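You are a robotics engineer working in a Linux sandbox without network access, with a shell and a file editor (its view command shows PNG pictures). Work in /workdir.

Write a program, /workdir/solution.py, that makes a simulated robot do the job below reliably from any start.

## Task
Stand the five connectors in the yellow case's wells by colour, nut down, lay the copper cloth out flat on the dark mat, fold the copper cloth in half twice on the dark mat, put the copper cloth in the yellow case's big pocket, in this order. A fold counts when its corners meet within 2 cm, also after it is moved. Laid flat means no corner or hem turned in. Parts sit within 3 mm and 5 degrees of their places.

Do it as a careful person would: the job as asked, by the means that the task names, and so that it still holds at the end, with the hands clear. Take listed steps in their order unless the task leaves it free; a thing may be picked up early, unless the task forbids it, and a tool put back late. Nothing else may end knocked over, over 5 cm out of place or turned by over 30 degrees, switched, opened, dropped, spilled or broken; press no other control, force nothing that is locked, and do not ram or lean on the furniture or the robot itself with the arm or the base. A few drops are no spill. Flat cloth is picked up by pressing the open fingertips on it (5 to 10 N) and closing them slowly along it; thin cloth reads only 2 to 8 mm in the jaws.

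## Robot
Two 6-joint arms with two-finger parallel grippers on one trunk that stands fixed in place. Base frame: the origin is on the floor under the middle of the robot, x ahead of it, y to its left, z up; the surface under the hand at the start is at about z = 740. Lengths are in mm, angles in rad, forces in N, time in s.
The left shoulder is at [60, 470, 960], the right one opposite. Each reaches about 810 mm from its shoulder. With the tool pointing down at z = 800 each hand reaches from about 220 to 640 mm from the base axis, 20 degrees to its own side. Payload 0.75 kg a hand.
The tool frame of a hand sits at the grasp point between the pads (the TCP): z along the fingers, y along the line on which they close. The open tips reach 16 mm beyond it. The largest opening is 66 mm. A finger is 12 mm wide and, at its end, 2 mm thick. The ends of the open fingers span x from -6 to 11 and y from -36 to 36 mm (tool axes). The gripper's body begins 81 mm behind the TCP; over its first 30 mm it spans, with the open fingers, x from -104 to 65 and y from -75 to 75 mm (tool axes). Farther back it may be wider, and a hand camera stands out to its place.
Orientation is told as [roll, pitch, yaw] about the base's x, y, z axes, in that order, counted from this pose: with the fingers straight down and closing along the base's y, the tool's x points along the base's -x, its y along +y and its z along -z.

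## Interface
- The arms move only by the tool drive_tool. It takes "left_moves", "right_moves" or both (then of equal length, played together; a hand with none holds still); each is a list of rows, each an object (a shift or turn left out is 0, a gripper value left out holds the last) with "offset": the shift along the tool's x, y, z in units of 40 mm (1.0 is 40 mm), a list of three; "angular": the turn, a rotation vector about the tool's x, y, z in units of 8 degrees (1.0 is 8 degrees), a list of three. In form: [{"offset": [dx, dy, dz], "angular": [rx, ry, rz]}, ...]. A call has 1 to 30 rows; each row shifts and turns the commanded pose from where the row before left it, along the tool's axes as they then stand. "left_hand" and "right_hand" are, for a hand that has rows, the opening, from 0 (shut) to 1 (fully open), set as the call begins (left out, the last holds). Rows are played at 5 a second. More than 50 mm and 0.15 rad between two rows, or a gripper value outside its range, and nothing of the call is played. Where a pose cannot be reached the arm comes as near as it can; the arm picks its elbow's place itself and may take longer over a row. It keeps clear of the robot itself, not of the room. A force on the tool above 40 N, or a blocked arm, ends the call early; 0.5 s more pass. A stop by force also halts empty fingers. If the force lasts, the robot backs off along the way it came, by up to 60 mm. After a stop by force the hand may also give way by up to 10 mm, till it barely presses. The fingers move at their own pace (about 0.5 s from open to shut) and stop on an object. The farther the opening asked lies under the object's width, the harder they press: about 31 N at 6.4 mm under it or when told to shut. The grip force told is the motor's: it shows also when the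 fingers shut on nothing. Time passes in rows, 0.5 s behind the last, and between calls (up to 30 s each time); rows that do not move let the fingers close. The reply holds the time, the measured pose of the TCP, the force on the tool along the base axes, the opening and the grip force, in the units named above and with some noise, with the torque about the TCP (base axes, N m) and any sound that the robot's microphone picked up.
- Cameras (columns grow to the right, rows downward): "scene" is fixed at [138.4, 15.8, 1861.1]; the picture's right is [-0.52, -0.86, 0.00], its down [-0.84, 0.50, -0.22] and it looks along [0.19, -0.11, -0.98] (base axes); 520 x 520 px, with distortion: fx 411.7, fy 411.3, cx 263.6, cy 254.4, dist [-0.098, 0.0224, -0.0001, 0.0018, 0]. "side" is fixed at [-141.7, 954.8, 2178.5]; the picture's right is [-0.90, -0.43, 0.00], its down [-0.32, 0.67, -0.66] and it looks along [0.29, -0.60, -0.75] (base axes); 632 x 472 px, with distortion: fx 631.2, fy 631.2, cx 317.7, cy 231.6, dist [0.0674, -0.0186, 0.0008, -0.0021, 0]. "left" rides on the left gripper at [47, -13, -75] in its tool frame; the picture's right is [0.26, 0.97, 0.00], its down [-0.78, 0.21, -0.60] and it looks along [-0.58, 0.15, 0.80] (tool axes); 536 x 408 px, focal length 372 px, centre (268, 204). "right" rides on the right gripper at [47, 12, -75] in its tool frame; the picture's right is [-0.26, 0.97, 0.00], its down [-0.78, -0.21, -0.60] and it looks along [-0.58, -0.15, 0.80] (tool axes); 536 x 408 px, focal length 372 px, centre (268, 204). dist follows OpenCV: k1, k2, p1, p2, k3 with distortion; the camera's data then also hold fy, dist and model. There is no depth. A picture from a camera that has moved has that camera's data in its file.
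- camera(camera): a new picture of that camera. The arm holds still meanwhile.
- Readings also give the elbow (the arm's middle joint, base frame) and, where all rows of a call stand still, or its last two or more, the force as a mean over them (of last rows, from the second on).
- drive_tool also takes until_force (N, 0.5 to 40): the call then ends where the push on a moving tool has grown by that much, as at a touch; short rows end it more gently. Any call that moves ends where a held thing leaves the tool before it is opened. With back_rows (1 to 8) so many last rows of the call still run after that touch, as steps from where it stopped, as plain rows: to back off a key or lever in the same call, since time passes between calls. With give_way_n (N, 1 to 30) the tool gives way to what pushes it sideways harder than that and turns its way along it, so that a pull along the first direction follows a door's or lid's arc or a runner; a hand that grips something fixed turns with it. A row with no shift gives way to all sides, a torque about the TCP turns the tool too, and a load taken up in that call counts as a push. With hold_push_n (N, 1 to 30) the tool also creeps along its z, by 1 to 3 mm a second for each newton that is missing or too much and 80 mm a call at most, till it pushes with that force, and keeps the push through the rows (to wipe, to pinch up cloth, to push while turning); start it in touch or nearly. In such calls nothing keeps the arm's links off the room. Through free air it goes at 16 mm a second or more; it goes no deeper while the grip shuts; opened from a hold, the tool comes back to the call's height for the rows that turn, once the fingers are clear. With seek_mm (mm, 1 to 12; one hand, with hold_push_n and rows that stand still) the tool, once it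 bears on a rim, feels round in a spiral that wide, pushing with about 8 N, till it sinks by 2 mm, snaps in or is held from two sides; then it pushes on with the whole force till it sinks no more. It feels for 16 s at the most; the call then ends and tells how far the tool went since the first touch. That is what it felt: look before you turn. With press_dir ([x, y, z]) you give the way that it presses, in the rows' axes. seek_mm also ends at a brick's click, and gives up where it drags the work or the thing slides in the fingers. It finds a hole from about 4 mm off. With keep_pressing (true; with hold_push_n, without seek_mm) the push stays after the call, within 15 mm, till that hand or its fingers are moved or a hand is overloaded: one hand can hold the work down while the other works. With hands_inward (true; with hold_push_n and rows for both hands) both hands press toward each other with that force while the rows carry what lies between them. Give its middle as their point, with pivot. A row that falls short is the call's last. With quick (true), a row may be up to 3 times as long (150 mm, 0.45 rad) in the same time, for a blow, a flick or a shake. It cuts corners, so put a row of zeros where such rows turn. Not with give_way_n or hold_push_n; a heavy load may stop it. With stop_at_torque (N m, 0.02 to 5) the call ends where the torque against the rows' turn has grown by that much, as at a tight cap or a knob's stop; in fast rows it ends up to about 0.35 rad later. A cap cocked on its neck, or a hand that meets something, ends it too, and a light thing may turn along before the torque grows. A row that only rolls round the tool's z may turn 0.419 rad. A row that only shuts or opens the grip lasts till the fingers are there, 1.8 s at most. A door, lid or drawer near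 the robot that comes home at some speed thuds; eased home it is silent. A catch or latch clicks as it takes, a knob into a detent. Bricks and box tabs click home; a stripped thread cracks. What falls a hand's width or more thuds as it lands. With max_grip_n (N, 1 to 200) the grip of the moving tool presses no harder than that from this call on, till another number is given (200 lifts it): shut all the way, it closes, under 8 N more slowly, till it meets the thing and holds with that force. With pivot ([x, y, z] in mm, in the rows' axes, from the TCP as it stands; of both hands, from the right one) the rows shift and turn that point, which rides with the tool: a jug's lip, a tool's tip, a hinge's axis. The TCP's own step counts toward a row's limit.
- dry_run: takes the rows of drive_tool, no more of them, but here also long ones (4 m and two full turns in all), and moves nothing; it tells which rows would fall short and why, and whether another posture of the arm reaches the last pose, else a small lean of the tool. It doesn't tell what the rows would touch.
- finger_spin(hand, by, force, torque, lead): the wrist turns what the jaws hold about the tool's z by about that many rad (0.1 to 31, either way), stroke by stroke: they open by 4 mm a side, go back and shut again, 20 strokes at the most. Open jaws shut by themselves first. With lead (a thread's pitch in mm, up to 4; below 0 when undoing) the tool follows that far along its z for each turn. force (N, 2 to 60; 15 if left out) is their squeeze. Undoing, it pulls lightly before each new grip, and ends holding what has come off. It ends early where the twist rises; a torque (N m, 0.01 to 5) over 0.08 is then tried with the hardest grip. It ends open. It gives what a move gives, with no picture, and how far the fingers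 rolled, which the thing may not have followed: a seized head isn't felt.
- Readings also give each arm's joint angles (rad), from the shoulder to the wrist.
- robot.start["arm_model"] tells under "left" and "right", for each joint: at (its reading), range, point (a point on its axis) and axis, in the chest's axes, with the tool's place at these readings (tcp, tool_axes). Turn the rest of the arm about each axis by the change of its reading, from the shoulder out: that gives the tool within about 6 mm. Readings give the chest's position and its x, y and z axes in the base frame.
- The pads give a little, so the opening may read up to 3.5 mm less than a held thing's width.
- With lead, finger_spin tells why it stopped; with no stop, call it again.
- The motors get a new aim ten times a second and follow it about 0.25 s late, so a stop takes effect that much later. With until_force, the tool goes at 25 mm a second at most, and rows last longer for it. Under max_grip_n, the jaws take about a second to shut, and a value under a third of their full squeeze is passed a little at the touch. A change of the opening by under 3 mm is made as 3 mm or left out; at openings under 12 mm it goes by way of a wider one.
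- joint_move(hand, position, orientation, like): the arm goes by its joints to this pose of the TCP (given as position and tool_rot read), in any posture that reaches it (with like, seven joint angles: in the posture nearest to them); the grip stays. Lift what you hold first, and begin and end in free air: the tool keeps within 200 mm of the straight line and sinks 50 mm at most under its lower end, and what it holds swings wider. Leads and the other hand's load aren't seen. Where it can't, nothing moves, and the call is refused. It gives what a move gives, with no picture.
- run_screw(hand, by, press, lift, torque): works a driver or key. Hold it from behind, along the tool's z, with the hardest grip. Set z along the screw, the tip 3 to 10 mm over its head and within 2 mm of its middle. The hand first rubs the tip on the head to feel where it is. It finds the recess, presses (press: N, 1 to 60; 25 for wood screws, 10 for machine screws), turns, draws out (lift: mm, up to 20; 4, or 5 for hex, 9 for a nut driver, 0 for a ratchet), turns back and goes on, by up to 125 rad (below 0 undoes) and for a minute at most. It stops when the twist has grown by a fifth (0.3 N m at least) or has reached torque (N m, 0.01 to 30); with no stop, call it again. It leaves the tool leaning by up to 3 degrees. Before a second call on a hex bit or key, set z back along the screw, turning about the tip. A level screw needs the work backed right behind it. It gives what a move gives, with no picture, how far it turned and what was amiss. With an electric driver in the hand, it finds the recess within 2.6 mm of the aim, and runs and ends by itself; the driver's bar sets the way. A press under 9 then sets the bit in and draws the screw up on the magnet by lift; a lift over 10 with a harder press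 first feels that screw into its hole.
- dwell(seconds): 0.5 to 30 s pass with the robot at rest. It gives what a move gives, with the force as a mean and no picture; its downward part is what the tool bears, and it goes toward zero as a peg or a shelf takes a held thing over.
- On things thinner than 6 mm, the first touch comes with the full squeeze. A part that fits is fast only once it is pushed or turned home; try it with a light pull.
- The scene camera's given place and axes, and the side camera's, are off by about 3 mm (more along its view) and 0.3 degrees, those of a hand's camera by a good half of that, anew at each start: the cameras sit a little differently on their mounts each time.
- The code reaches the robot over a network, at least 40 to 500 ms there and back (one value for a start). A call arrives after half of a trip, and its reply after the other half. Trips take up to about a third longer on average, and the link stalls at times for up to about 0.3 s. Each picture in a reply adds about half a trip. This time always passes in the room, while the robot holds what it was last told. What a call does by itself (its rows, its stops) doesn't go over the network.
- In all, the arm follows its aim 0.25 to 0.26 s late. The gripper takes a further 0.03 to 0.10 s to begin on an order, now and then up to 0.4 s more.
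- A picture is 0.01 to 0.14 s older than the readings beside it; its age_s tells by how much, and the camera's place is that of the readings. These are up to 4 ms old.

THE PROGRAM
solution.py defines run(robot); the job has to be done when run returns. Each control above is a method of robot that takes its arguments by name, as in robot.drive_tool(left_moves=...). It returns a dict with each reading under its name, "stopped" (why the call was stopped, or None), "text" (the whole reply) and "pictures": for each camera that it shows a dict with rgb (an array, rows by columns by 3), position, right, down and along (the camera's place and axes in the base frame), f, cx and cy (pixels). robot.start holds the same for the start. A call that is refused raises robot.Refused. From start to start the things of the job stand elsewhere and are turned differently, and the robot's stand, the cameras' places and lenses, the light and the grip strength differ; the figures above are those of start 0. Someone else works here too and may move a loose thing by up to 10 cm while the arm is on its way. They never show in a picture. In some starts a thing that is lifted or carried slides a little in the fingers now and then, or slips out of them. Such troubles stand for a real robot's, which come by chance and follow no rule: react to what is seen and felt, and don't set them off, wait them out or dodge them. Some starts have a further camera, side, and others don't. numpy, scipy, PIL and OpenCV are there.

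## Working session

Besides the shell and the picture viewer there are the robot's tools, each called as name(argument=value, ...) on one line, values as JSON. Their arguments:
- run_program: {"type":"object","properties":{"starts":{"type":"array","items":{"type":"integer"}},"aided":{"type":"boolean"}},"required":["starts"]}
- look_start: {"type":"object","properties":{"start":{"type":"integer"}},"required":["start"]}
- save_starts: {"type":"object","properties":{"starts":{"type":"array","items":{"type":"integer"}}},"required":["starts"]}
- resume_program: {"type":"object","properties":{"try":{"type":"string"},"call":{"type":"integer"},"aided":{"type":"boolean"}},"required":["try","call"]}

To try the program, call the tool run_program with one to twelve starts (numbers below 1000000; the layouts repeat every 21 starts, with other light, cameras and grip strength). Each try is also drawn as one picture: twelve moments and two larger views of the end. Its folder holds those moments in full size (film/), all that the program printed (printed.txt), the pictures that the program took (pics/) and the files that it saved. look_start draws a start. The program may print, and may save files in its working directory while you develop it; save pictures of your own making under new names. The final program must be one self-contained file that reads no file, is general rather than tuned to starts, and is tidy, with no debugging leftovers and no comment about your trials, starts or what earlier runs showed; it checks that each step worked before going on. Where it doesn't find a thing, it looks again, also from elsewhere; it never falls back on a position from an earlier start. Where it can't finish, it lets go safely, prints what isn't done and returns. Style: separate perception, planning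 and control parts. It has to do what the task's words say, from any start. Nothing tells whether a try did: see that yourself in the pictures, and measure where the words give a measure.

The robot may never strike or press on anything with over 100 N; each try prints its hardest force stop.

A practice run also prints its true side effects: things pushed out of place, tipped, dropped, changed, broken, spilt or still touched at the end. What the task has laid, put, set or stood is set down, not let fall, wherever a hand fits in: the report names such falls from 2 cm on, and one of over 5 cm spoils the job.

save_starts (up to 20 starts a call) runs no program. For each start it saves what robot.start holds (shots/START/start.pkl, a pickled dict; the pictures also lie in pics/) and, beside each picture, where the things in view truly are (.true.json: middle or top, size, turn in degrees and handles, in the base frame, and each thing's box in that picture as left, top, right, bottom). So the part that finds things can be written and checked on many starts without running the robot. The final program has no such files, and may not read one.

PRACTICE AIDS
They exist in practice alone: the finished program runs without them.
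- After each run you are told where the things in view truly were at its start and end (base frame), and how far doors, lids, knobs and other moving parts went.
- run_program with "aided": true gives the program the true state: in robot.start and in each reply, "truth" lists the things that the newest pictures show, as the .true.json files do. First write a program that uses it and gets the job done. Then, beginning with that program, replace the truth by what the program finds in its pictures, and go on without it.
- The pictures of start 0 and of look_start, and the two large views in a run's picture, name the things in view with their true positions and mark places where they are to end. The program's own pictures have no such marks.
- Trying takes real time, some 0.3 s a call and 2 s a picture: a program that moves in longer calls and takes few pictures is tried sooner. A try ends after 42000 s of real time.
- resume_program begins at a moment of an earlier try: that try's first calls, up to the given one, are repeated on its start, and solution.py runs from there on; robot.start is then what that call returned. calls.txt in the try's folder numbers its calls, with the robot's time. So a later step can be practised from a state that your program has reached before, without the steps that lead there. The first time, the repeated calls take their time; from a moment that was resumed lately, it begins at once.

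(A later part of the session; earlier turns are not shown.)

```bash
cd /workdir; cat src/80_cloth.py
```

```text
# ======================================================================================
# Control: the cloth
# ======================================================================================

SIDE = {"left": 1, "right": -1}
SLOW_GRIP, FIRM_GRIP = 7.8, 25.0
SLOW_JAW_STEP = 1.65
SAME_FACE, OTHER_FACE = 1, -1


class Pinch:
    """A way to pinch up an edge: the inner finger stands on cloth of that bulk, the outer one sweeps the mat.

    depth is how far the middle between the open fingers lies inside the edge.
    """

    def __init__(self, gap, depth, push, bulk=0.0, most_tilt=0.0):
        self.gap, self.depth, self.push, self.bulk, self.most_tilt = gap, depth, push, bulk, most_tilt

    def tilt(self, gap):
        """The tilt that keeps the outer finger down at that opening."""
        return min(np.arcsin(min(1.0, self.bulk / max(gap, 1.0))), self.most_tilt) + 1.5 * DEG

    def sweep(self, gap, outer, count):
        """Rows that keep the inner fingertip still while the fingers close. outer: the sign of the way outward."""
        def about_inner(opening):
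            return frame(np.eye(3), (0, -outer * opening / 2, TIP))

        frames = [np.eye(4)]
        for k in range(1, count + 1):
            opening = max(0.0, gap - 2 * SLOW_JAW_STEP * k)
            roll = twist(np.r_[outer * (self.tilt(opening) - self.tilt(gap)), 0, 0, 0, 0, 0])
            frames.append(about_inner(gap + 6) @ roll @ np.linalg.inv(about_inner(opening)))
        return steps_through(frames)


# Pinches that are tried one after another till one holds.
ONE_LAYER = [Pinch(38, 12, 5), Pinch(46, 16, 5), Pinch(56, 21, 6)]
FOUR_LAYERS = [Pinch(48, 11, 6, 6.5, 0.33), Pinch(60, 18, 7, 6.5, 0.33)]
# Ridge pinches: opening, push.
RIDGES = [(42, 7), (46, 8.5)]
CREASE_RIDGES = [(44, 8.5), (46, 10)]


def in_reach(poses):
    if any(p is None for p in poses.values()):
        raise Setback("the cloth is out of reach")
    return poses


class Hold:
    """How a hand holds a tip: its yaw and lean at the pinch, the way to its outer finger, where on
    the flat cloth the fingertips are, counted from the tip, and which face is to come up."""

    SLIP = 3.5

    def __init__(self, p, gap, tip):
        self.yaw, self.lean, self.face = p[3], p[4:], SAME_FACE
        self.outer = left_of(way(p[3])) * np.sign(left_of(way(p[3])) @ tip.outward)
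        self.skew = wrap(heading(self.outer) - heading(tip.outward))
        offset = moved(frame_of(p), TIP * UP)[:2] - (gap / 2 - self.SLIP) * self.outer - tip.xy
        self.depth, self.aside = -offset @ tip.outward, offset @ left_of(tip.outward)

    def place(self, tip):
        """Where the fingertips are when the held tip lies there."""
        return tip.xy - self.depth * tip.outward + self.face * self.aside * left_of(tip.outward)

    def turn(self, outward):
        """The turn of the hand after which the held tip lies that way."""
        return wrap(heading(self.face * turned(outward, self.face * self.skew)) - heading(self.outer))


class Handling:
    """Takes, carries and lays the cloth."""

    # The fingers let go low and tilted outward: a tip that was bent upright would stay raised.
    LAY_TILT, LAY_HEIGHT = 0.6, 17.0
    CREEP = 1.0

    def __init__(self, job):
        self.job, self.rig, self.arms = job, job.rig, job.rig.arms
        self.held = {}

    def shape(self):
        return self.job.first_seen(Shape.seen_in, "cloth", [hand for hand in HANDS if hand not in self.held])

    def floor(self, hand, xy=None):
        """The height at which this hand meets what lies under the cloth."""
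        z = MAT_Z if xy is None else support_z(xy, self.job.mat, self.job.case)
        return z + self.job.touch[HANDS.index(hand)]

    def holds(self, hand):
        return 0.9 < self.rig.gap(hand) < 20

    def tips(self, hand):
        return moved(self.rig.tool(hand), TIP * UP)

    def move(self, stations, **options):
        """Leads the hands through stations (hand: pose)."""
        stopped = self.rig.glide({hand: [station[hand] for station in stations] for hand in stations[0]}, **options)
        if stopped and stopped != OUT_OF_REACH:
            raise Setback(stopped)

    def carry(self, stations, **options):
        self.move(stations, **options)
        if not all(self.holds(hand) for hand in stations[0]):
            raise Setback("the cloth has left the fingers")

    def hover(self, poses):
        """Brings the open hands to these poses from above."""
        over = {hand: self.arms[hand].reaching(p[:2], 870, p[3], p[4:]) for hand, p in poses.items()}
        near = all(norm(self.rig.pose(hand)[:2] - p[:2]) < 75 for hand, p in poses.items())
        self.move([over] * (not near) + [poses], pace=25 if near else 45, gaps=dict.fromkeys(poses, FULL_GAP), rest=1)

    def pinch_poses(self, spots, pinch):
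        return in_reach({hand: pinch_pose(self.arms[hand], tip.flat(), self.floor(hand, tip.xy) + pinch.bulk / 2,
                                          pinch.depth, pinch.tilt(pinch.gap)) for hand, tip in spots.items()})

    def locate(self, spots, poses):
        """Looks at each tip from two places over its pinch."""
        views = {hand: [] for hand in spots}
        for inward in (50, 0):
            self.hover({hand: backed(poses[hand], 50) - np.r_[inward * tip.outward + 14 * way(poses[hand][3]), 0, 0, 0, 0]
                        for hand, tip in spots.items()})
            for hand in spots:
                views[hand].append(self.rig.look(hand))
        found = {hand: tip_in_space(*views[hand], tip, self.floor(hand, tip.xy), 32) for hand, tip in spots.items()}
        if None in found.values():
            raise Setback("a corner is not where it was")
        return found

    def take(self, spots, pinches=ONE_LAYER, aimed=True):
        """Pinches a tip with each hand; if aimed, where the hand's camera shows it."""
        spots, waiting = dict(spots), list(spots)
        for pinch in pinches:
            if aimed:
                seeking = {hand: spots[hand] for hand in waiting}
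                spots.update(self.locate(seeking, self.pinch_poses(seeking, pinch)))
            poses = self.pinch_poses({hand: spots[hand] for hand in waiting}, pinch)
            self.hover({hand: backed(p, 42) for hand, p in poses.items()})
            self.rig.descend(poses, [30, 20], backed)
            for hand in waiting if aimed else []:
                seen = tip_near(self.rig.look(hand), spots[hand], self.floor(hand, spots[hand].xy), 10) or spots[hand]
                poses[hand][:2] += seen.xy - spots[hand].xy
                spots[hand] = seen
            self.touch_down(poses, pinch.gap, pinch.push)
            self.held.update({hand: Hold(self.rig.pose(hand), pinch.gap, spots[hand].flat()) for hand in waiting})
            self.shut(waiting, pinch.push, pinch)
            waiting = self.empty_handed(waiting)
            if not waiting:
                return spots
        raise Setback("the fingers get no hold on the cloth")

    def ridge_poses(self, spots, lean=0.0):
        return in_reach({hand: ridge_pose(self.arms[hand], spot, self.floor(hand, spot.xy), lean)
                         for hand, spot in spots.items()})

    def take_ridges(self, spots, lean=0.0, ridges=RIDGES):
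        """Pinches a ridge of the upper layer with each hand, with as much cloth from either side."""
        waiting = list(spots)
        for gap, push in ridges:
            poses = self.ridge_poses({hand: spots[hand] for hand in waiting}, lean)
            self.rig.descend(poses, [30, 20], backed)
            self.touch_down(poses, gap, push)
            self.held.update({hand: Hold(self.rig.pose(hand), gap, spots[hand]) for hand in waiting})
            self.shut(waiting, push)
            waiting = self.empty_handed(waiting)
            if not waiting:
                return
        raise Setback("the fingers get no hold on the cloth")

    def empty_handed(self, hands):
        """Opens and lifts those of the hands that have shut on nothing. Gives them."""
        empty = [hand for hand in hands if not self.holds(hand)]
        if empty:
            self.rig.still(empty, 1, gaps=dict.fromkeys(empty, 20))
            self.move([self.lift_off(empty, 40)])
        return empty

    def touch_down(self, poses, gap, push):
        """Presses the open fingertips down at these poses. Under the load they creep away from the shoulder."""
        rig = self.rig
        poses = {hand: p - np.r_[self.CREEP * way(self.arms[hand].bearing(p)), 0, 0, 0, 0] for hand, p in poses.items()}
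        for height in (12, 10, 9):
            rig.descend(poses, [height], gaps=dict.fromkeys(poses, gap))
            if all(norm(rig.pose(hand)[:2] - p[:2]) < 2.5 for hand, p in poses.items()):
                break
        rig.descend(poses, [3, -2])
        for _ in range(3):
            rig.still(poses, 4, hold_push_n=push)
            heights = {hand: rig.pose(hand)[2] - p[2] for hand, p in poses.items()}
            if max(heights.values()) < 6:
                break
        for hand, height in heights.items():
            self.job.touch[HANDS.index(hand)] += 0.3 * np.clip(height, -3, 3)

    def shut(self, hands, push, pinch=None):
        """Closes slowly; with the hands at rest, or moving as a pinch at an edge calls for."""
        count = int(max(self.rig.gap(hand) for hand in hands) / 2 / SLOW_JAW_STEP) + 4
        rows = dict.fromkeys(hands, [np.zeros(6)] * count)
        for hand in hands if pinch else []:
            outer = np.sign(self.rig.tool(hand)[:2, 1] @ self.held[hand].outer)
            rows[hand] = pinch.sweep(self.rig.gap(hand), outer, count)
        shut = dict.fromkeys(hands, 0)
        self.rig.drive(rows, gaps=shut, hold_push_n=push, max_grip_n=SLOW_GRIP)
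        self.rig.still(hands, 2, gaps=shut, hold_push_n=push, max_grip_n=FIRM_GRIP)

    def station(self, places, height, turns, leans=None):
        """Poses with the fingertips that high over the mat, each hand turned from its yaw at the pinch."""
        poses = {}
        for hand, xy in places.items():
            arm = self.arms[hand]
            yaw = np.clip(self.held[hand].yaw + turns[hand], arm.bearing(xy) - 2.3, arm.bearing(xy) + 2.3)
            poses[hand] = arm.reaching(xy, self.floor(hand) + height, yaw, leans[hand] if leans else (0.0, 0.0))
        return poses

    def over(self, targets, height, tilt=0.0, shift=(0.0, 0.0)):
        """Poses that have the held tips over their targets."""
        return self.station({hand: self.held[hand].place(tip) + shift for hand, tip in targets.items()}, height,
                            {hand: self.held[hand].turn(tip.outward) for hand, tip in targets.items()},
                            {hand: -tilt * tip.outward for hand, tip in targets.items()})

    def lift_off(self, hands, height=30):
        return {hand: raised(self.rig.pose(hand), height) for hand in hands}

    def release(self, poses, gap=22):
        """Comes down to the poses, opens and draws the fingers back, so that nothing is taken along."""
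        self.rig.descend(poses, [12, 5, 0])
        self.rig.still(poses, 1, gaps=dict.fromkeys(poses, gap))
        away = {hand: withdrawn(p, 40) for hand, p in poses.items()}
        self.move([away, {hand: raised(p, 30) for hand, p in away.items()}], pace=12)
        for hand in poses:
            del self.held[hand]

    def let_go(self):
        """Lowers whatever the hands still hold to the mat, and opens them."""
        holding = [hand for hand in self.held if self.holds(hand)]
        places = {hand: self.tips(hand)[:2] for hand in holding}
        if any(self.tips(hand)[2] > MAT_Z + 40 for hand in holding):
            middle = np.mean(list(places.values()), 0)
            shift = np.clip((420, self.job.mat[1] / 2) - middle, -400, 400)
            turns = dict.fromkeys(holding, 0.0)
            places = {hand: xy + shift for hand, xy in places.items()}
            height = max(self.tips(hand)[2] for hand in holding) - MAT_Z
            self.rig.glide({hand: [self.station({hand: xy}, z, turns)[hand] for z in (max(height, 130), 30)]
                            for hand, xy in places.items()}, pace=20)
        self.rig.still(HANDS, 2, gaps=dict.fromkeys(HANDS, 40))
        self.held = {}


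class Spreading(Handling):
    """Lays the cloth out flat."""

    EDGE_HEIGHT = 40.0

    def fetch(self, shape):
        """Takes the cloth by its middle, wherever it is, and lays it in a heap on the left of the mat."""
        spot = shape.core()
        hand = min(HANDS, key=lambda hand: norm(spot - self.arms[hand].shoulder[:2]))
        spots = {hand: Tip(spot, spot - self.arms[hand].shoulder[:2])}
        self.hover({hand: backed(self.ridge_poses(spots)[hand], 60)})
        self.take_ridges(spots)
        heap = np.array([380.0, 30.0 + 90 * (hand == "left")])
        self.carry([self.lift_off([hand]), self.station({hand: spot}, 340, {hand: 0.0}),
                    self.station({hand: heap + (0, 60)}, 340, {hand: 0.0})], pace=25)
        self.release(self.station({hand: heap}, 45, {hand: 0.0}), 40)

    def open_out(self, shape):
        """From a heap by way of a roll and a triangle, which show the corners one after the other."""
        self.take({"left": best_tip(self.arms["left"], shape)})
        self.draw_out(shape.middle)
        self.take({"right": self.shape().farthest((0.0, -1.0))})
        corner = self.lay_triangle()
        neighbours = [tip for tip in self.shape().tips()
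                      if -55 < norm(tip.xy - corner.xy) - CLOTH_SIDE < 35 and tip.xy[0] < corner.xy[0] - 120]
        if not neighbours:
            raise Setback("no second corner shows")
        self.take({"left": neighbours[0]})
        self.lay_by_edge()

    def draw_out(self, start):
        """Hangs the cloth from the left hand and draws it out to the left: a corner ends up as its tail."""
        x, hold, leftward = max(340, self.job.mat[0] - 125), self.held["left"], way(np.pi / 2)
        yaw_as_it_lay, hold.face = hold.yaw + hold.turn(leftward), OTHER_FACE
        if abs(yaw_as_it_lay) < abs(hold.yaw + hold.turn(leftward)):
            hold.face = SAME_FACE

        def station(xy, height, share=1.0):
            return self.station({"left": xy}, height, {"left": share * hold.turn(leftward)})

        self.carry([self.lift_off(["left"]), station(start, 250, 0.4), station((x + 20, 180), 475, 0.8),
                    station((x, -75), 470)], pace=30, rest=4)
        self.carry([station((x, y), height) for y, height in ((-55, 390), (95, 250), (300, 60), (385, 30))], pace=24)

    def lay_triangle(self):
        """Lifts the roll by both ends and lays it so that its loose corners point to the robot.

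        The right hand keeps its corner. Gives where that lies.
        """
        half = norm(self.tips("left") - self.tips("right")) / 2 - 2
        middle = np.array([545, self.job.mat[1] / 2 + 50])
        ends = {hand: Tip(middle, (0, SIDE[hand])).inside(-half - self.held[hand].depth) for hand in HANDS}

        def over(shift, height, tilt=0.0):
            return self.over(ends, height, tilt, shift)

        self.carry([self.lift_off(HANDS), over((-205, 80), 170), over((-250, 0), 290)], pace=24, rest=4)
        self.carry([over((-235, 0), 215), over((-45, 0), 50, 0.3), over((0, 0), 26, 0.5)], pace=20)
        self.release(self.over({"left": ends["left"]}, self.LAY_HEIGHT, self.LAY_TILT))
        return ends["right"]

    def lay_again(self, shape):
        corners = shape.corners()
        spots = self.take(best_edge(self.arms, zip(corners, corners[1:] + corners[:1]), shape))
        for hold in self.held.values():
            hold.face = OTHER_FACE if turns_over(spots, shape) else SAME_FACE
        self.lay_by_edge()

    def lay_by_edge(self):
        """Hangs the cloth from two neighbouring corners and lays it toward the robot, its far hem dragging."""
        middle = cloth_place(self.job.mat)
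        targets = {hand: Tip(middle + (-CLOTH_SIDE / 2, SIDE[hand] * CLOTH_SIDE / 2), (-1, SIDE[hand])) for hand in HANDS}

        def over(run, height, tilt=0.0):
            return self.over(targets, height, tilt, (run, 0))

        start, first = self.lift_off(HANDS), over(200, 300)
        half_way = {hand: (start[hand] + first[hand]) / 2 for hand in HANDS}
        self.carry([start, half_way, first, over(300, 345)], pace=25, rest=2)
        self.carry([over(run, height) for run, height in ((240, 270), (150, 215), (40, 215), (10, 345))], pace=28)
        farthest = min(370, self.job.mat[0] + MAT_HALF - targets["left"].xy[0] - 18)
        self.carry([over(farthest, 340)], pace=25, rest=4)
        height = self.EDGE_HEIGHT
        steps = (farthest - 35, 285), (235, 262), (130, 190), (45, 55 + height, 0.2), (14, 17 + height, 0.45)
        self.carry([over(*step) for step in steps], pace=20)
        self.release(over(0, height, self.LAY_TILT))

    def smooth(self, shape):
        """One hand holds the cloth down, while the other one flattens what is turned in or up on its side."""
        for hand, other in (HANDS, HANDS[::-1]):
            dents = [dent for dent in shape.dents(MOST_DENT) if SIDE[hand] * (dent.xy[1] - shape.middle[1]) > 0]
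            if dents:
                self.pin_down(other, shape.middle + (0, 100 * SIDE[other]))
            for dent in dents:
                self.brush(hand, dent)

    def pin_down(self, hand, xy):
        """Presses the cloth to the mat there with one hand, while the other one makes room."""
        other = HANDS[1 - HANDS.index(hand)]
        pin = self.arms[hand].reaching(xy, self.floor(hand), self.arms[hand].bearing(xy))
        aside = (xy[0] - 60, xy[1] + 260 * SIDE[other])
        waiting = self.arms[other].reaching(aside, self.floor(other) + 70, self.arms[other].bearing(aside))
        lifted = {hand: self.lift_off([hand], 45 * (self.tips(hand)[2] < 850))[hand] for hand in HANDS}
        self.move([lifted, {hand: raised(pin, 50), other: waiting}], pace=40, gaps=dict.fromkeys(HANDS, 8))
        self.rig.descend({hand: pin}, [25, 10, 0])
        self.rig.still([hand], 4, hold_push_n=8, keep_pressing=True)

    def brush(self, hand, dent):
        """Passes outward just above the cloth, which turns a flap back, and presses the flap down."""
        arm = self.arms[hand]
        yaw = arm.bearing(dent.xy) + wrap(heading(dent.outward) - arm.bearing(dent.xy), np.pi / 2)

        def over(run, height):
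            return {hand: arm.reaching(dent.xy + run * dent.outward, self.floor(hand) + height, yaw)}

        runs = np.linspace(-dent.flaw - 24, dent.flaw - 5, 4)
        self.move([over(runs[0] - 14, 45)], pace=35)
        self.rig.descend(over(runs[0] - 7, 0), [25, 12])
        for run in runs:
            self.rig.settle(over(run, 4))
        self.rig.settle(over(runs[-1], -1))
        self.rig.still([hand], 4, hold_push_n=3)
        self.move([self.lift_off([hand], 45)], pace=25)


class Folding(Handling):
    """Folds the flat cloth twice and puts it into the pocket.

    For a fold the hands lift the cloth by the line of the crease, so that its halves hang
    side by side, and lay them down together.
    """

    # The way down: how far the hands are short of their landing, their height, the share of their tilt.
    DRAPE = [(202, 164, 0.0), (182, 140, 0.0), (130, 112, 0.0), (65, 70, 0.3), (15, 30, 0.8), (0, 12, 1.0)]
    # On a bared hem the fingers stand with their outer edges; later they lean on to make room for the far hand.
    ON_EDGE = 0.42
    LEANING_BACK = np.array([0.74, 0.0])
    PEEL = 18.0

    def find_hems(self, hems, lean=0.0):
        """The hems as the hands' cameras show them from over their pinches."""
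        self.hover({hand: backed(p, 42) for hand, p in self.ridge_poses(hems, lean).items()})
        found = {hand: hem_near(self.rig.look(hand), hem, self.floor(hand)) for hand, hem in hems.items()}
        if None in found.values():
            raise Setback("a hem is not where it was")
        return found

    def peel(self, hem):
        """Slides the upper layer back from the open hem, for a pinch takes one layer only."""
        start, finish = (self.ridge_poses({"left": hem.inside(depth)}, self.ON_EDGE) for depth in (9, 9 + self.PEEL))
        self.rig.descend(start, [30, 20], backed)
        self.touch_down(start, 42, 5)
        self.rig.slide("left", start["left"], finish["left"], 5)
        self.move([self.lift_off(["left"], 30)], pace=30)

    def take_lower_layer(self, hem):
        """The left hand takes the lower layer at the open hem, on which the upper one then rides, and leans back."""
        def station(xy, height):
            return self.station({"left": xy}, height, {"left": 0.0}, {"left": self.held["left"].lean})

        self.peel(self.find_hems({"left": hem}, self.ON_EDGE)["left"])
        for _ in range(3):
            hem = self.find_hems({"left": hem}, self.ON_EDGE)["left"]
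            self.take_ridges({"left": hem.inside(5.5)}, self.ON_EDGE)
            xy = self.tips("left")[:2]
            self.held["left"].lean = self.LEANING_BACK
            self.carry([station(xy, 24)], pace=12)
            self.rig.settle(station(xy, 27))
            if not lies_at(self.rig.look("left"), hem, self.floor("left")):
                return
            self.release(station(xy - 12 * hem.outward, 8), 42)
        raise Setback("the fingers get no hold on the lower layer")

    def drape(self, ends, trailing, tilts, aside=0.0):
        """Lifts the cloth and lays it so that it trails behind the hands, which come in from aside."""
        turns = dict.fromkeys(ends, 0.0)

        def station(places, height, share):
            leans = {hand: self.held[hand].lean + share * np.array(tilts[hand]) for hand in ends}
            return self.station(places, height, turns, leans)

        def over(run, height, share):
            shift = run * trailing + aside * np.clip((run - 130) / 70, 0, 1) * left_of(trailing)
            return station({hand: xy + shift for hand, xy in ends.items()}, height, share)

        hanging, *sinking, landed = (over(*step) for step in self.DRAPE)
        lifted = station({hand: self.tips(hand)[:2] for hand in ends}, 178, 0.0)
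        self.carry([self.lift_off(ends, 25), lifted, hanging], pace=16, rest=3)
        self.carry(sinking, pace=16)
        self.release(landed)

    def halve(self, shape):
        """The first fold: its crease comes to lie across the mat, away from the robot."""
        right, _, left, _ = side_middles(shape.frame())
        hems = self.find_hems({"left": left, "right": right})
        self.take_ridges({hand: hem.inside(10) for hand, hem in hems.items()})
        half = norm(self.tips("left") - self.tips("right")) / 2 + 1
        middle = strip_place(self.job.mat)
        self.drape({hand: middle + (0, SIDE[hand] * half) for hand in HANDS}, way(np.pi), dict.fromkeys(HANDS, (-0.3, 0)))

    def quarter(self, shape):
        """The second fold: its crease comes to lie toward the case."""
        _, far, _, near = side_middles(shape.frame())
        self.take_lower_layer(near)
        self.take_ridges({"right": self.find_hems({"right": far})["right"].inside(13)}, ridges=CREASE_RIDGES)
        span = norm(self.tips("left") - self.tips("right")) + 1
        end = packet_place(self.job.case)
        self.drape({"left": end, "right": end + (span, 0)}, way(np.pi / 2), {"left": (-0.3, 0), "right": (0, 0.4)}, end[0] - 320)

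    def take_packet(self, shape, forward):
        """Takes the packet by the middle of its last fold, where no layer can be missed.

        Gives a function for the poses in which that fold faces forward.
        """
        def station(xy, height, tilt=0.0):
            return self.station({"right": xy}, height, {"right": self.held["right"].turn(forward)},
                                {"right": -tilt * forward})

        self.take({"right": side_middles(shape.frame())[0]}, FOUR_LAYERS, aimed=False)
        return station

    def square_up(self, shape):
        """Hangs the packet from its last fold and draws it over the mat, so that its layers pull straight."""
        station = self.take_packet(shape, way(-np.pi / 2))
        end = packet_place(self.job.case) + (CLOTH_SIDE / 4, 0)

        def over(run, height, tilt=0.0):
            return station(end + (0, run), height, tilt)

        self.carry([self.lift_off(["right"], 25), over(70, 178), over(235, 168)], pace=18, rest=3)
        self.carry([over(*step) for step in ((212, 138), (160, 105), (95, 65), (30, 36, 0.2))], pace=14)
        self.release(over(0, 14, 0.3), 30)

    def stow(self, shape):
        """Tows the packet into the pocket."""
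        self.job.find_landmarks()
        entry = pocket_entry(self.job.case)
        inward = entry.outward
        station = self.take_packet(shape, inward)
        start = self.tips("right")[:2]

        def beyond_wall(run, height, tilt=0.0):
            return station(entry.xy + run * inward + 10 * np.clip(1 - run / 150, 0, 1) * left_of(inward), height, tilt)

        way_left = (entry.xy - start) @ inward
        run_up = [station(start + 0.4 * (entry.xy - start), 45)] * int(way_left > 60)
        over_wall = [beyond_wall(run, height) for run, height in ((-20, 72), (40, 70), (100, 55)) if run > 15 - way_left]
        self.carry([self.lift_off(["right"], 25), *run_up, *over_wall, beyond_wall(172, 28)], pace=12)
        self.release(beyond_wall(182, 16, 0.3), 30)
```

```bash
cd /workdir; cat src/90_packing.py; cat src/40_planning.py
```

```text
class Packing:
    """Looks at the cloth and takes the step that its state calls for, till it lies folded in the pocket."""

    MOST_STEPS = 24
    FOLD_SLACK = 13.0

    def __init__(self, job):
        self.job, self.spreading, self.folding = job, Spreading(job), Folding(job)
        self.history = []

    def last(self, *steps):
        return bool(self.history) and self.history[-1] in steps

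    def twice(self, step):
        return self.history[-2:] == [step] * 2

    def next_step(self, shape):
        """What to do with cloth of that shape; None if it is packed."""
        spreading, folding, half = self.spreading, self.folding, CLOTH_SIDE / 2
        if self.last(folding.stow) and beyond_pocket(shape, self.job.case) < 6:
            return None
        if self.last(folding.square_up, folding.stow) and measures(shape, half, half, self.FOLD_SLACK + 5):
            return folding.stow
        if self.last(folding.quarter, folding.square_up) and measures(shape, half, half, 35):
            if not self.twice(folding.square_up):
                return folding.square_up
        if self.last(folding.halve, folding.quarter) and measures(shape, half, CLOTH_SIDE, self.FOLD_SLACK):
            return folding.quarter
        if is_square(shape) and lies_ready(shape, self.job.mat):
            if not shape.dents(MOST_DENT):
                return folding.halve
            if not self.last(spreading.smooth):
                return spreading.smooth
        if shape.share > 0.68:
            return spreading.lay_again
        stuck = self.twice(spreading.open_out) or self.last(folding.halve, folding.quarter, folding.square_up, folding.stow)
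        return spreading.fetch if stuck or not best_tip(self.job.rig.arms["left"], shape) else spreading.open_out

    def run(self):
        """Gives whether the folded cloth lies in the pocket."""
        for _ in range(self.MOST_STEPS):
            shape = self.spreading.shape()
            step = self.next_step(shape)
            if step is None:
                return True
            self.history.append(step)
            try:
                step(shape)
            except Setback:
                step.__self__.let_go()
        return False


def do_job(job):
    """Gives what is not done."""
    job.survey()
    undone = [f"the {name} connector is not in its well" for name in Seating(job).run()]
    job.find_landmarks()
    if not Packing(job).run():
        undone.append("the cloth does not lie folded twice in the pocket")
    return undone


def run(robot):
    job = Job(robot)
    try:
        undone = do_job(job)
    except (Setback, robot.Refused) as trouble:
        undone = [f"the job was broken off: {trouble}"]
        job.rig.still(HANDS, 2, gaps=dict.fromkeys(HANDS, FULL_GAP))
    job.park(*HANDS)
    print("Not done: " + "; ".join(undone) if undone else "Done.")


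# ======================================================================================
# Planning
# ======================================================================================

def finger_room(p, gap, posts):
    """The least distance from the fingers, which widen upward, to posts [x, y, top, radius]."""
    x, y, z = moved(np.linalg.inv(frame_of(p)), posts[:, :3]).T
    rise = np.maximum(TIP - z, 0)
    beside = np.maximum(np.abs(x) - 10 - 0.3 * rise, 0)
    behind = np.maximum(np.abs(y) - gap / 2 - 3 - 0.22 * rise, np.maximum(gap / 2 - np.abs(y), -5))
    room = np.where(beside > 0, np.hypot(beside, np.maximum(behind, 0)), behind) - posts[:, 3]
    return np.min(room[z < TIP + 3], initial=100.0)


def roomiest(arm, poses, gap, posts, dislike):
    """Of the poses that the arm has, also higher up, the one that leaves the fingers most room; or None."""
    for p in sorted(poses, key=lambda p: dislike(p) - min(finger_room(p, gap, posts), 16)):
        if arm.takes(p) and arm.joints_for(raised(p, 90)) is not None:
            return p
    return None


def standing_grip(arm, connector, foot, gap, posts):
    """The pose that takes a standing connector from above. Near the robot's plate it leans inward."""
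    bearing, z = arm.bearing(foot), foot[2] + connector.grip_height
    poses = []
    for yaw in bearing + np.arange(-100, 101, 5) * DEG:
        lean = min(0.0, most_lean_ahead(at_height(foot, z - TIP), yaw) - 0.03) / max(np.cos(yaw), 0.1)
        poses += [pose(foot, z, yaw, lean * way(yaw))] * int(lean > -0.35)
    return roomiest(arm, poses, gap, posts, lambda p: 2 * abs(p[3] - bearing) + 20 * norm(p[4:]))


def lying_grip(arm, connector, where, gap, posts, leans):
    """The pose that takes a lying connector across its body, leaning toward its nut by one of the leans."""
    middle, nutward = connector.middle(where), unit(-where[:2, 2])
    bearing = arm.bearing(middle)
    poses = []
    for way_round, lean, roll, aside in itertools.product((1, -1), leans, (0, -0.2, 0.2), range(-6, 7, 2)):
        if way_round * lean > -0.5:
            yaw = bearing + wrap(heading(way_round * nutward) - bearing)
            z = middle[2] - connector.radius + 2.5 + FINGER_HALF * abs(np.sin(lean)) + gap / 2 * abs(roll)
            poses.append(by_tips(pose(middle[:2] + aside * left_of(nutward), z, yaw, lean * nutward + roll * left_of(nutward))))

    def dislike(p):
        off = moved(np.linalg.inv(frame_of(p)), middle)
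        return abs(p[3] - bearing) + 0.3 * abs(off[1]) + 20 * abs(p[4:] @ left_of(nutward)) + 3 * abs(p[4:] @ nutward)

    return roomiest(arm, poses, gap, posts, dislike)


def holding_poses(arm, held, where, height=0.0):
    """Poses that bring a held thing into that frame, turned any way about the vertical through it at that height."""
    pivot = frame(np.eye(3), moved(where, height * UP))
    return [pose_of(pivot @ twist(np.r_[yaw * UP, 0, 0, 0]) @ np.linalg.inv(pivot) @ where @ np.linalg.inv(held),
                    arm.bearing(pivot[:2, 3])) for yaw in np.arange(0, 360, 5) * DEG]


def low_path(start, end, posts):
    """A way for a connector's foot, round the posts if that lets it stay lower. Gives its turning point and height."""
    def height(via):
        points = np.vstack([np.linspace(start, via, 30), np.linspace(via, end, 30)])
        near = norm(posts[:, None, :2] - points).min(1) < posts[:, 3] + 28
        return max(CASE_RIM_Z, posts[near, 2].max(initial=0.0)) + 18

    vias = [(start + end) / 2] + [end + (-50, dy) for dy in (0, -30, 30)] + [end + (55, dy) for dy in (0, -60, 60)]
    via = min(vias, key=lambda via: height(via) + 0.03 * (norm(via - start) + norm(end - via)))
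    return via, height(via)


def pinch_pose(arm, tip, z, depth, tilt=0.0, liked_lean=0.0):
    """Fingers that close on the tip's outward line, depth mm inside it, the outer one lower by tilt.

    Both fingertips have to bear, so the hand may only lean across that line, on which it then
    sets their lower edges. Where that is not enough to reach, the line is turned.
    """
    xy = tip.xy - depth * tip.outward
    bearing = arm.bearing(xy)
    swing = wrap(heading(tip.outward) + np.pi / 2 - bearing, np.pi)
    for share in np.arange(1, -0.01, -0.05):
        yaw = bearing + share * swing
        closing = left_of(way(yaw)) * np.sign(left_of(way(yaw)) @ tip.outward)
        for lean in sorted(np.arange(-0.36, 0.76, 0.03), key=lambda lean: abs(lean - liked_lean)):
            edge = FINGER_HALF * np.clip(lean / 0.1, -1, 1)
            p = by_tips(pose(xy + edge * way(yaw), z + edge * np.sin(lean), yaw, lean * way(yaw) - tilt * closing))
            if arm.takes(p) and arm.joints_for(raised(p, 55)) is not None:
                return p
    return None


def ridge_pose(arm, spot, z, liked_lean):
    """Fingers that close across the spot's outward line, and so raise a ridge along it."""
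    return pinch_pose(arm, Tip(spot.xy, left_of(spot.outward)), z, 0.0, liked_lean=liked_lean)


def pinch_cost(arm, tip):
    """How awkward the tip is for this arm, in rad of leaning and turning."""
    p = pinch_pose(arm, tip, MAT_Z, 11)
    if p is None:
        return np.inf
    return norm(p[4:]) + 2 * abs(way(p[3]) @ tip.outward)


def share_out(arms, tips):
    """Gives two tips to the hands. Returns how awkward that is, and which hand takes which."""
    spots = dict(zip(HANDS, sorted(tips, key=lambda tip: -tip.xy[1])))
    across = unit(spots["left"].xy - spots["right"].xy)[1]
    return sum(pinch_cost(arms[hand], spots[hand]) for hand in HANDS) + 1 - across, spots


def turns_over(spots, shape):
    """Whether cloth that is lifted by these tips and drawn toward the robot lands on its other face."""
    return left_of(spots["left"].xy - spots["right"].xy) @ (shape.middle - spots["right"].xy) > 0


def best_edge(arms, pairs, shape):
    """Of pairs of neighbouring corners, the one to lay the cloth by. Turning it over undoes curls."""
    def cost(pair):
        awkward, spots = share_out(arms, pair)
        return 10 * awkward + pair[0].flaw + pair[1].flaw - 10 * turns_over(spots, shape)

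    return share_out(arms, min(pairs, key=cost))[1]


def best_tip(arm, shape):
    """The tip of a heap that looks most like a free corner; None if the arm reaches none."""
    costs = {tip: tip.flaw + 8 * pinch_cost(arm, tip) + 0.1 * tip.xy.sum() for tip in shape.tips()[:6]}
    return min((tip for tip in costs if np.isfinite(costs[tip])), key=costs.get, default=None)


MOST_DENT = 13.0


def cloth_place(mat):
    """Where the middle of the flat cloth should be: on the mat, and in good reach of both hands."""
    return np.array([np.clip(432, mat[0] - 32, mat[0] + 25), np.clip(40, mat[1] - 30, mat[1] + 30)])


def strip_place(mat):
    """Where the middle of the first fold should be: on the mat, and with room for both hands side by side."""
    return np.array([469.0, np.clip(-20, mat[1] - 34, mat[1] + 34)])


def is_square(shape):
    """Whether all of the cloth lies open, but for its corners."""
    return shape.share > 0.94 and side_lengths(shape.frame()).min() > CLOTH_SIDE - 16


def lies_ready(shape, mat):
    """Whether the open cloth lies on the mat, straight and in reach."""
    corners = shape.frame()
    askew = heading(corners[1] + corners[2] - corners[0] - corners[3])
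    return (np.abs(unplaced(mat, corners)).max() < MAT_HALF + 2 and abs(askew) < 10 * DEG
            and norm(shape.middle - cloth_place(mat)) < 35 and corners[:, 0].min() > 250)


def measures(shape, length, width, slack):
    """Whether the cloth fills a rectangle with these sides along x and y. Layers that miss each other lengthen them."""
    corners = shape.frame()
    filled = shape.share * CLOTH_SIDE ** 2 / cv2.contourArea(corners.astype(np.float32))
    excess = side_lengths(corners) - SEEN_WIDER - [length, width] * 2
    return filled > 0.9 and excess.min() > -22 and excess.max() < slack


def pocket_entry(case):
    """The middle of the pocket's wall on the mat's side, pointing into the pocket."""
    inward = way(case[2] - np.pi / 2)
    return Tip(placed(case, POCKET_MIDDLE) - CASE_HALF[1] * inward, inward)


def packet_place(case):
    """Where the near end of the second fold should lie: in reach, and nearly in line with the pocket."""
    entry, y = pocket_entry(case).xy, -115.0
    return np.array([np.clip(entry[0] - CLOTH_SIDE / 4 - 0.3 * (y - entry[1]), 325, 400), y])


def beyond_pocket(shape, case):
    """How far the cloth reaches beyond the pocket's floor."""
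    return (np.abs(unplaced(case, shape.points) - POCKET_MIDDLE) - POCKET_HALF).max()
```

```bash
cd /workdir; ls -ld --time-style=full-iso runs/059_start72 runs/058_start60 runs/057* runs/056* runs/055_start24 runs/001* src/* solution.py | head -50; nproc; free -g
```

```text
drwxr-xr-x 4 agent agent   4096 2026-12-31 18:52:40.678345889 +0000 runs/055_start24
drwxr-xr-x 4 agent agent   4096 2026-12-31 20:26:19.622093549 +0000 runs/056_start36
drwxr-xr-x 4 agent agent   4096 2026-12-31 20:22:46.118103137 +0000 runs/056_start37
drwxr-xr-x 4 agent agent   4096 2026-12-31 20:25:24.238096036 +0000 runs/056_start38
drwxr-xr-x 4 agent agent   4096 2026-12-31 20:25:16.978096362 +0000 runs/056_start39
drwxr-xr-x 4 agent agent   4096 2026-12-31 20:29:20.110085443 +0000 runs/056_start40
drwxr-xr-x 4 agent agent   4096 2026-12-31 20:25:32.174095680 +0000 runs/056_start41
drwxr-xr-x 4 agent agent   4096 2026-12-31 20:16:41.218119524 +0000 runs/056_start42
drwxr-xr-x 4 agent agent   4096 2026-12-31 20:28:35.482087448 +0000 runs/056_start43
drwxr-xr-x 4 agent agent   4096 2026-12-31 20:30:26.750082451 +0000 runs/056_start44
drwxr-xr-x 4 agent agent   4096 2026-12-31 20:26:14.286093789 +0000 runs/056_start45
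drwxr-xr-x 4 agent agent   4096 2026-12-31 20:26:52.498092073 +0000 runs/056_start46
drwxr-xr-x 4 agent agent   4096 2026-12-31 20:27:29.606090406 +0000 runs/056_start47
drwxr-xr-x 4 agent agent   4096 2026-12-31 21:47:04.401875975 +0000 runs/057_start48
drwxr-xr-x 4 agent agent   4096 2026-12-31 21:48:37.989871772 +0000 runs/057_start49
drwxr-xr-x 4 agent agent   4096 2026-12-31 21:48:14.217872840 +0000 runs/057_start50
drwxr-xr-x 4 agent agent   4096 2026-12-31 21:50:44.569866088 +0000 runs/057_start51
drwxr-xr-x 4 agent agent   4096 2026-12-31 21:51:03.673865230 +0000 runs/057_start52
drwxr-xr-x 4 agent agent   4096 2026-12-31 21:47:41.585874305 +0000 runs/057_start53
drwxr-xr-x 4 agent agent   4096 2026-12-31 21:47:48.513873994 +0000 runs/057_start54
drwxr-xr-x 4 agent agent   4096 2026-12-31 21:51:15.221864711 +0000 runs/057_start55
drwxr-xr-x 4 agent agent   4096 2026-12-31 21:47:23.681875109 +0000 runs/057_start56
drwxr-xr-x 4 agent agent   4096 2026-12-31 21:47:10.665875694 +0000 runs/057_start57
drwxr-xr-x 4 agent agent   4096 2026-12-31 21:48:27.225872256 +0000 runs/057_start58
drwxr-xr-x 4 agent agent   4096 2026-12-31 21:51:16.125864671 +0000 runs/057_start59
drwxr-xr-x 4 agent agent   4096 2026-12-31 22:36:36.049742522 +0000 runs/058_start60
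drwxr-xr-x 4 agent agent   4096 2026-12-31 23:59:21.805519515 +0000 runs/059_start72
-rw-r--r-- 1 agent agent 119865 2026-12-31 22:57:35.914819181 +0000 solution.py
-rw-r--r-- 1 agent agent   9734 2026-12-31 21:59:10.437655627 +0000 src/10_geometry.py
-rw-r--r-- 1 agent agent  18639 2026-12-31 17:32:24.200579898 +0000 src/20_vision.py
-rw-r--r-- 1 agent agent   9998 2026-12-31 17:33:40.137621901 +0000 src/30_connectors.py
-rw-r--r-- 1 agent agent   9321 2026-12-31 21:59:10.438555179 +0000 src/35_cloth.py
-rw-r--r-- 1 agent agent   8594 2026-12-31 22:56:30.591814973 +0000 src/40_planning.py
-rw-r--r-- 1 agent agent   7032 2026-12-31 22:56:30.591419402 +0000 src/50_control.py
-rw-r--r-- 1 agent agent   4374 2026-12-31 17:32:24.200322827 +0000 src/60_survey.py
-rw-r--r-- 1 agent agent  13434 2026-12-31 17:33:40.137324861 +0000 src/70_seating.py
-rw-r--r-- 1 agent agent  25409 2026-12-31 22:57:09.706107941 +0000 src/80_cloth.py
-rw-r--r-- 1 agent agent   2861 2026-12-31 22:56:30.592075694 +0000 src/90_packing.py
2
               total        used        free      shared  buff/cache   available
Mem:               3           0           3           0           0           3
Swap:              0           0           0ls: cannot access 'runs/001*': No such file or directory
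```

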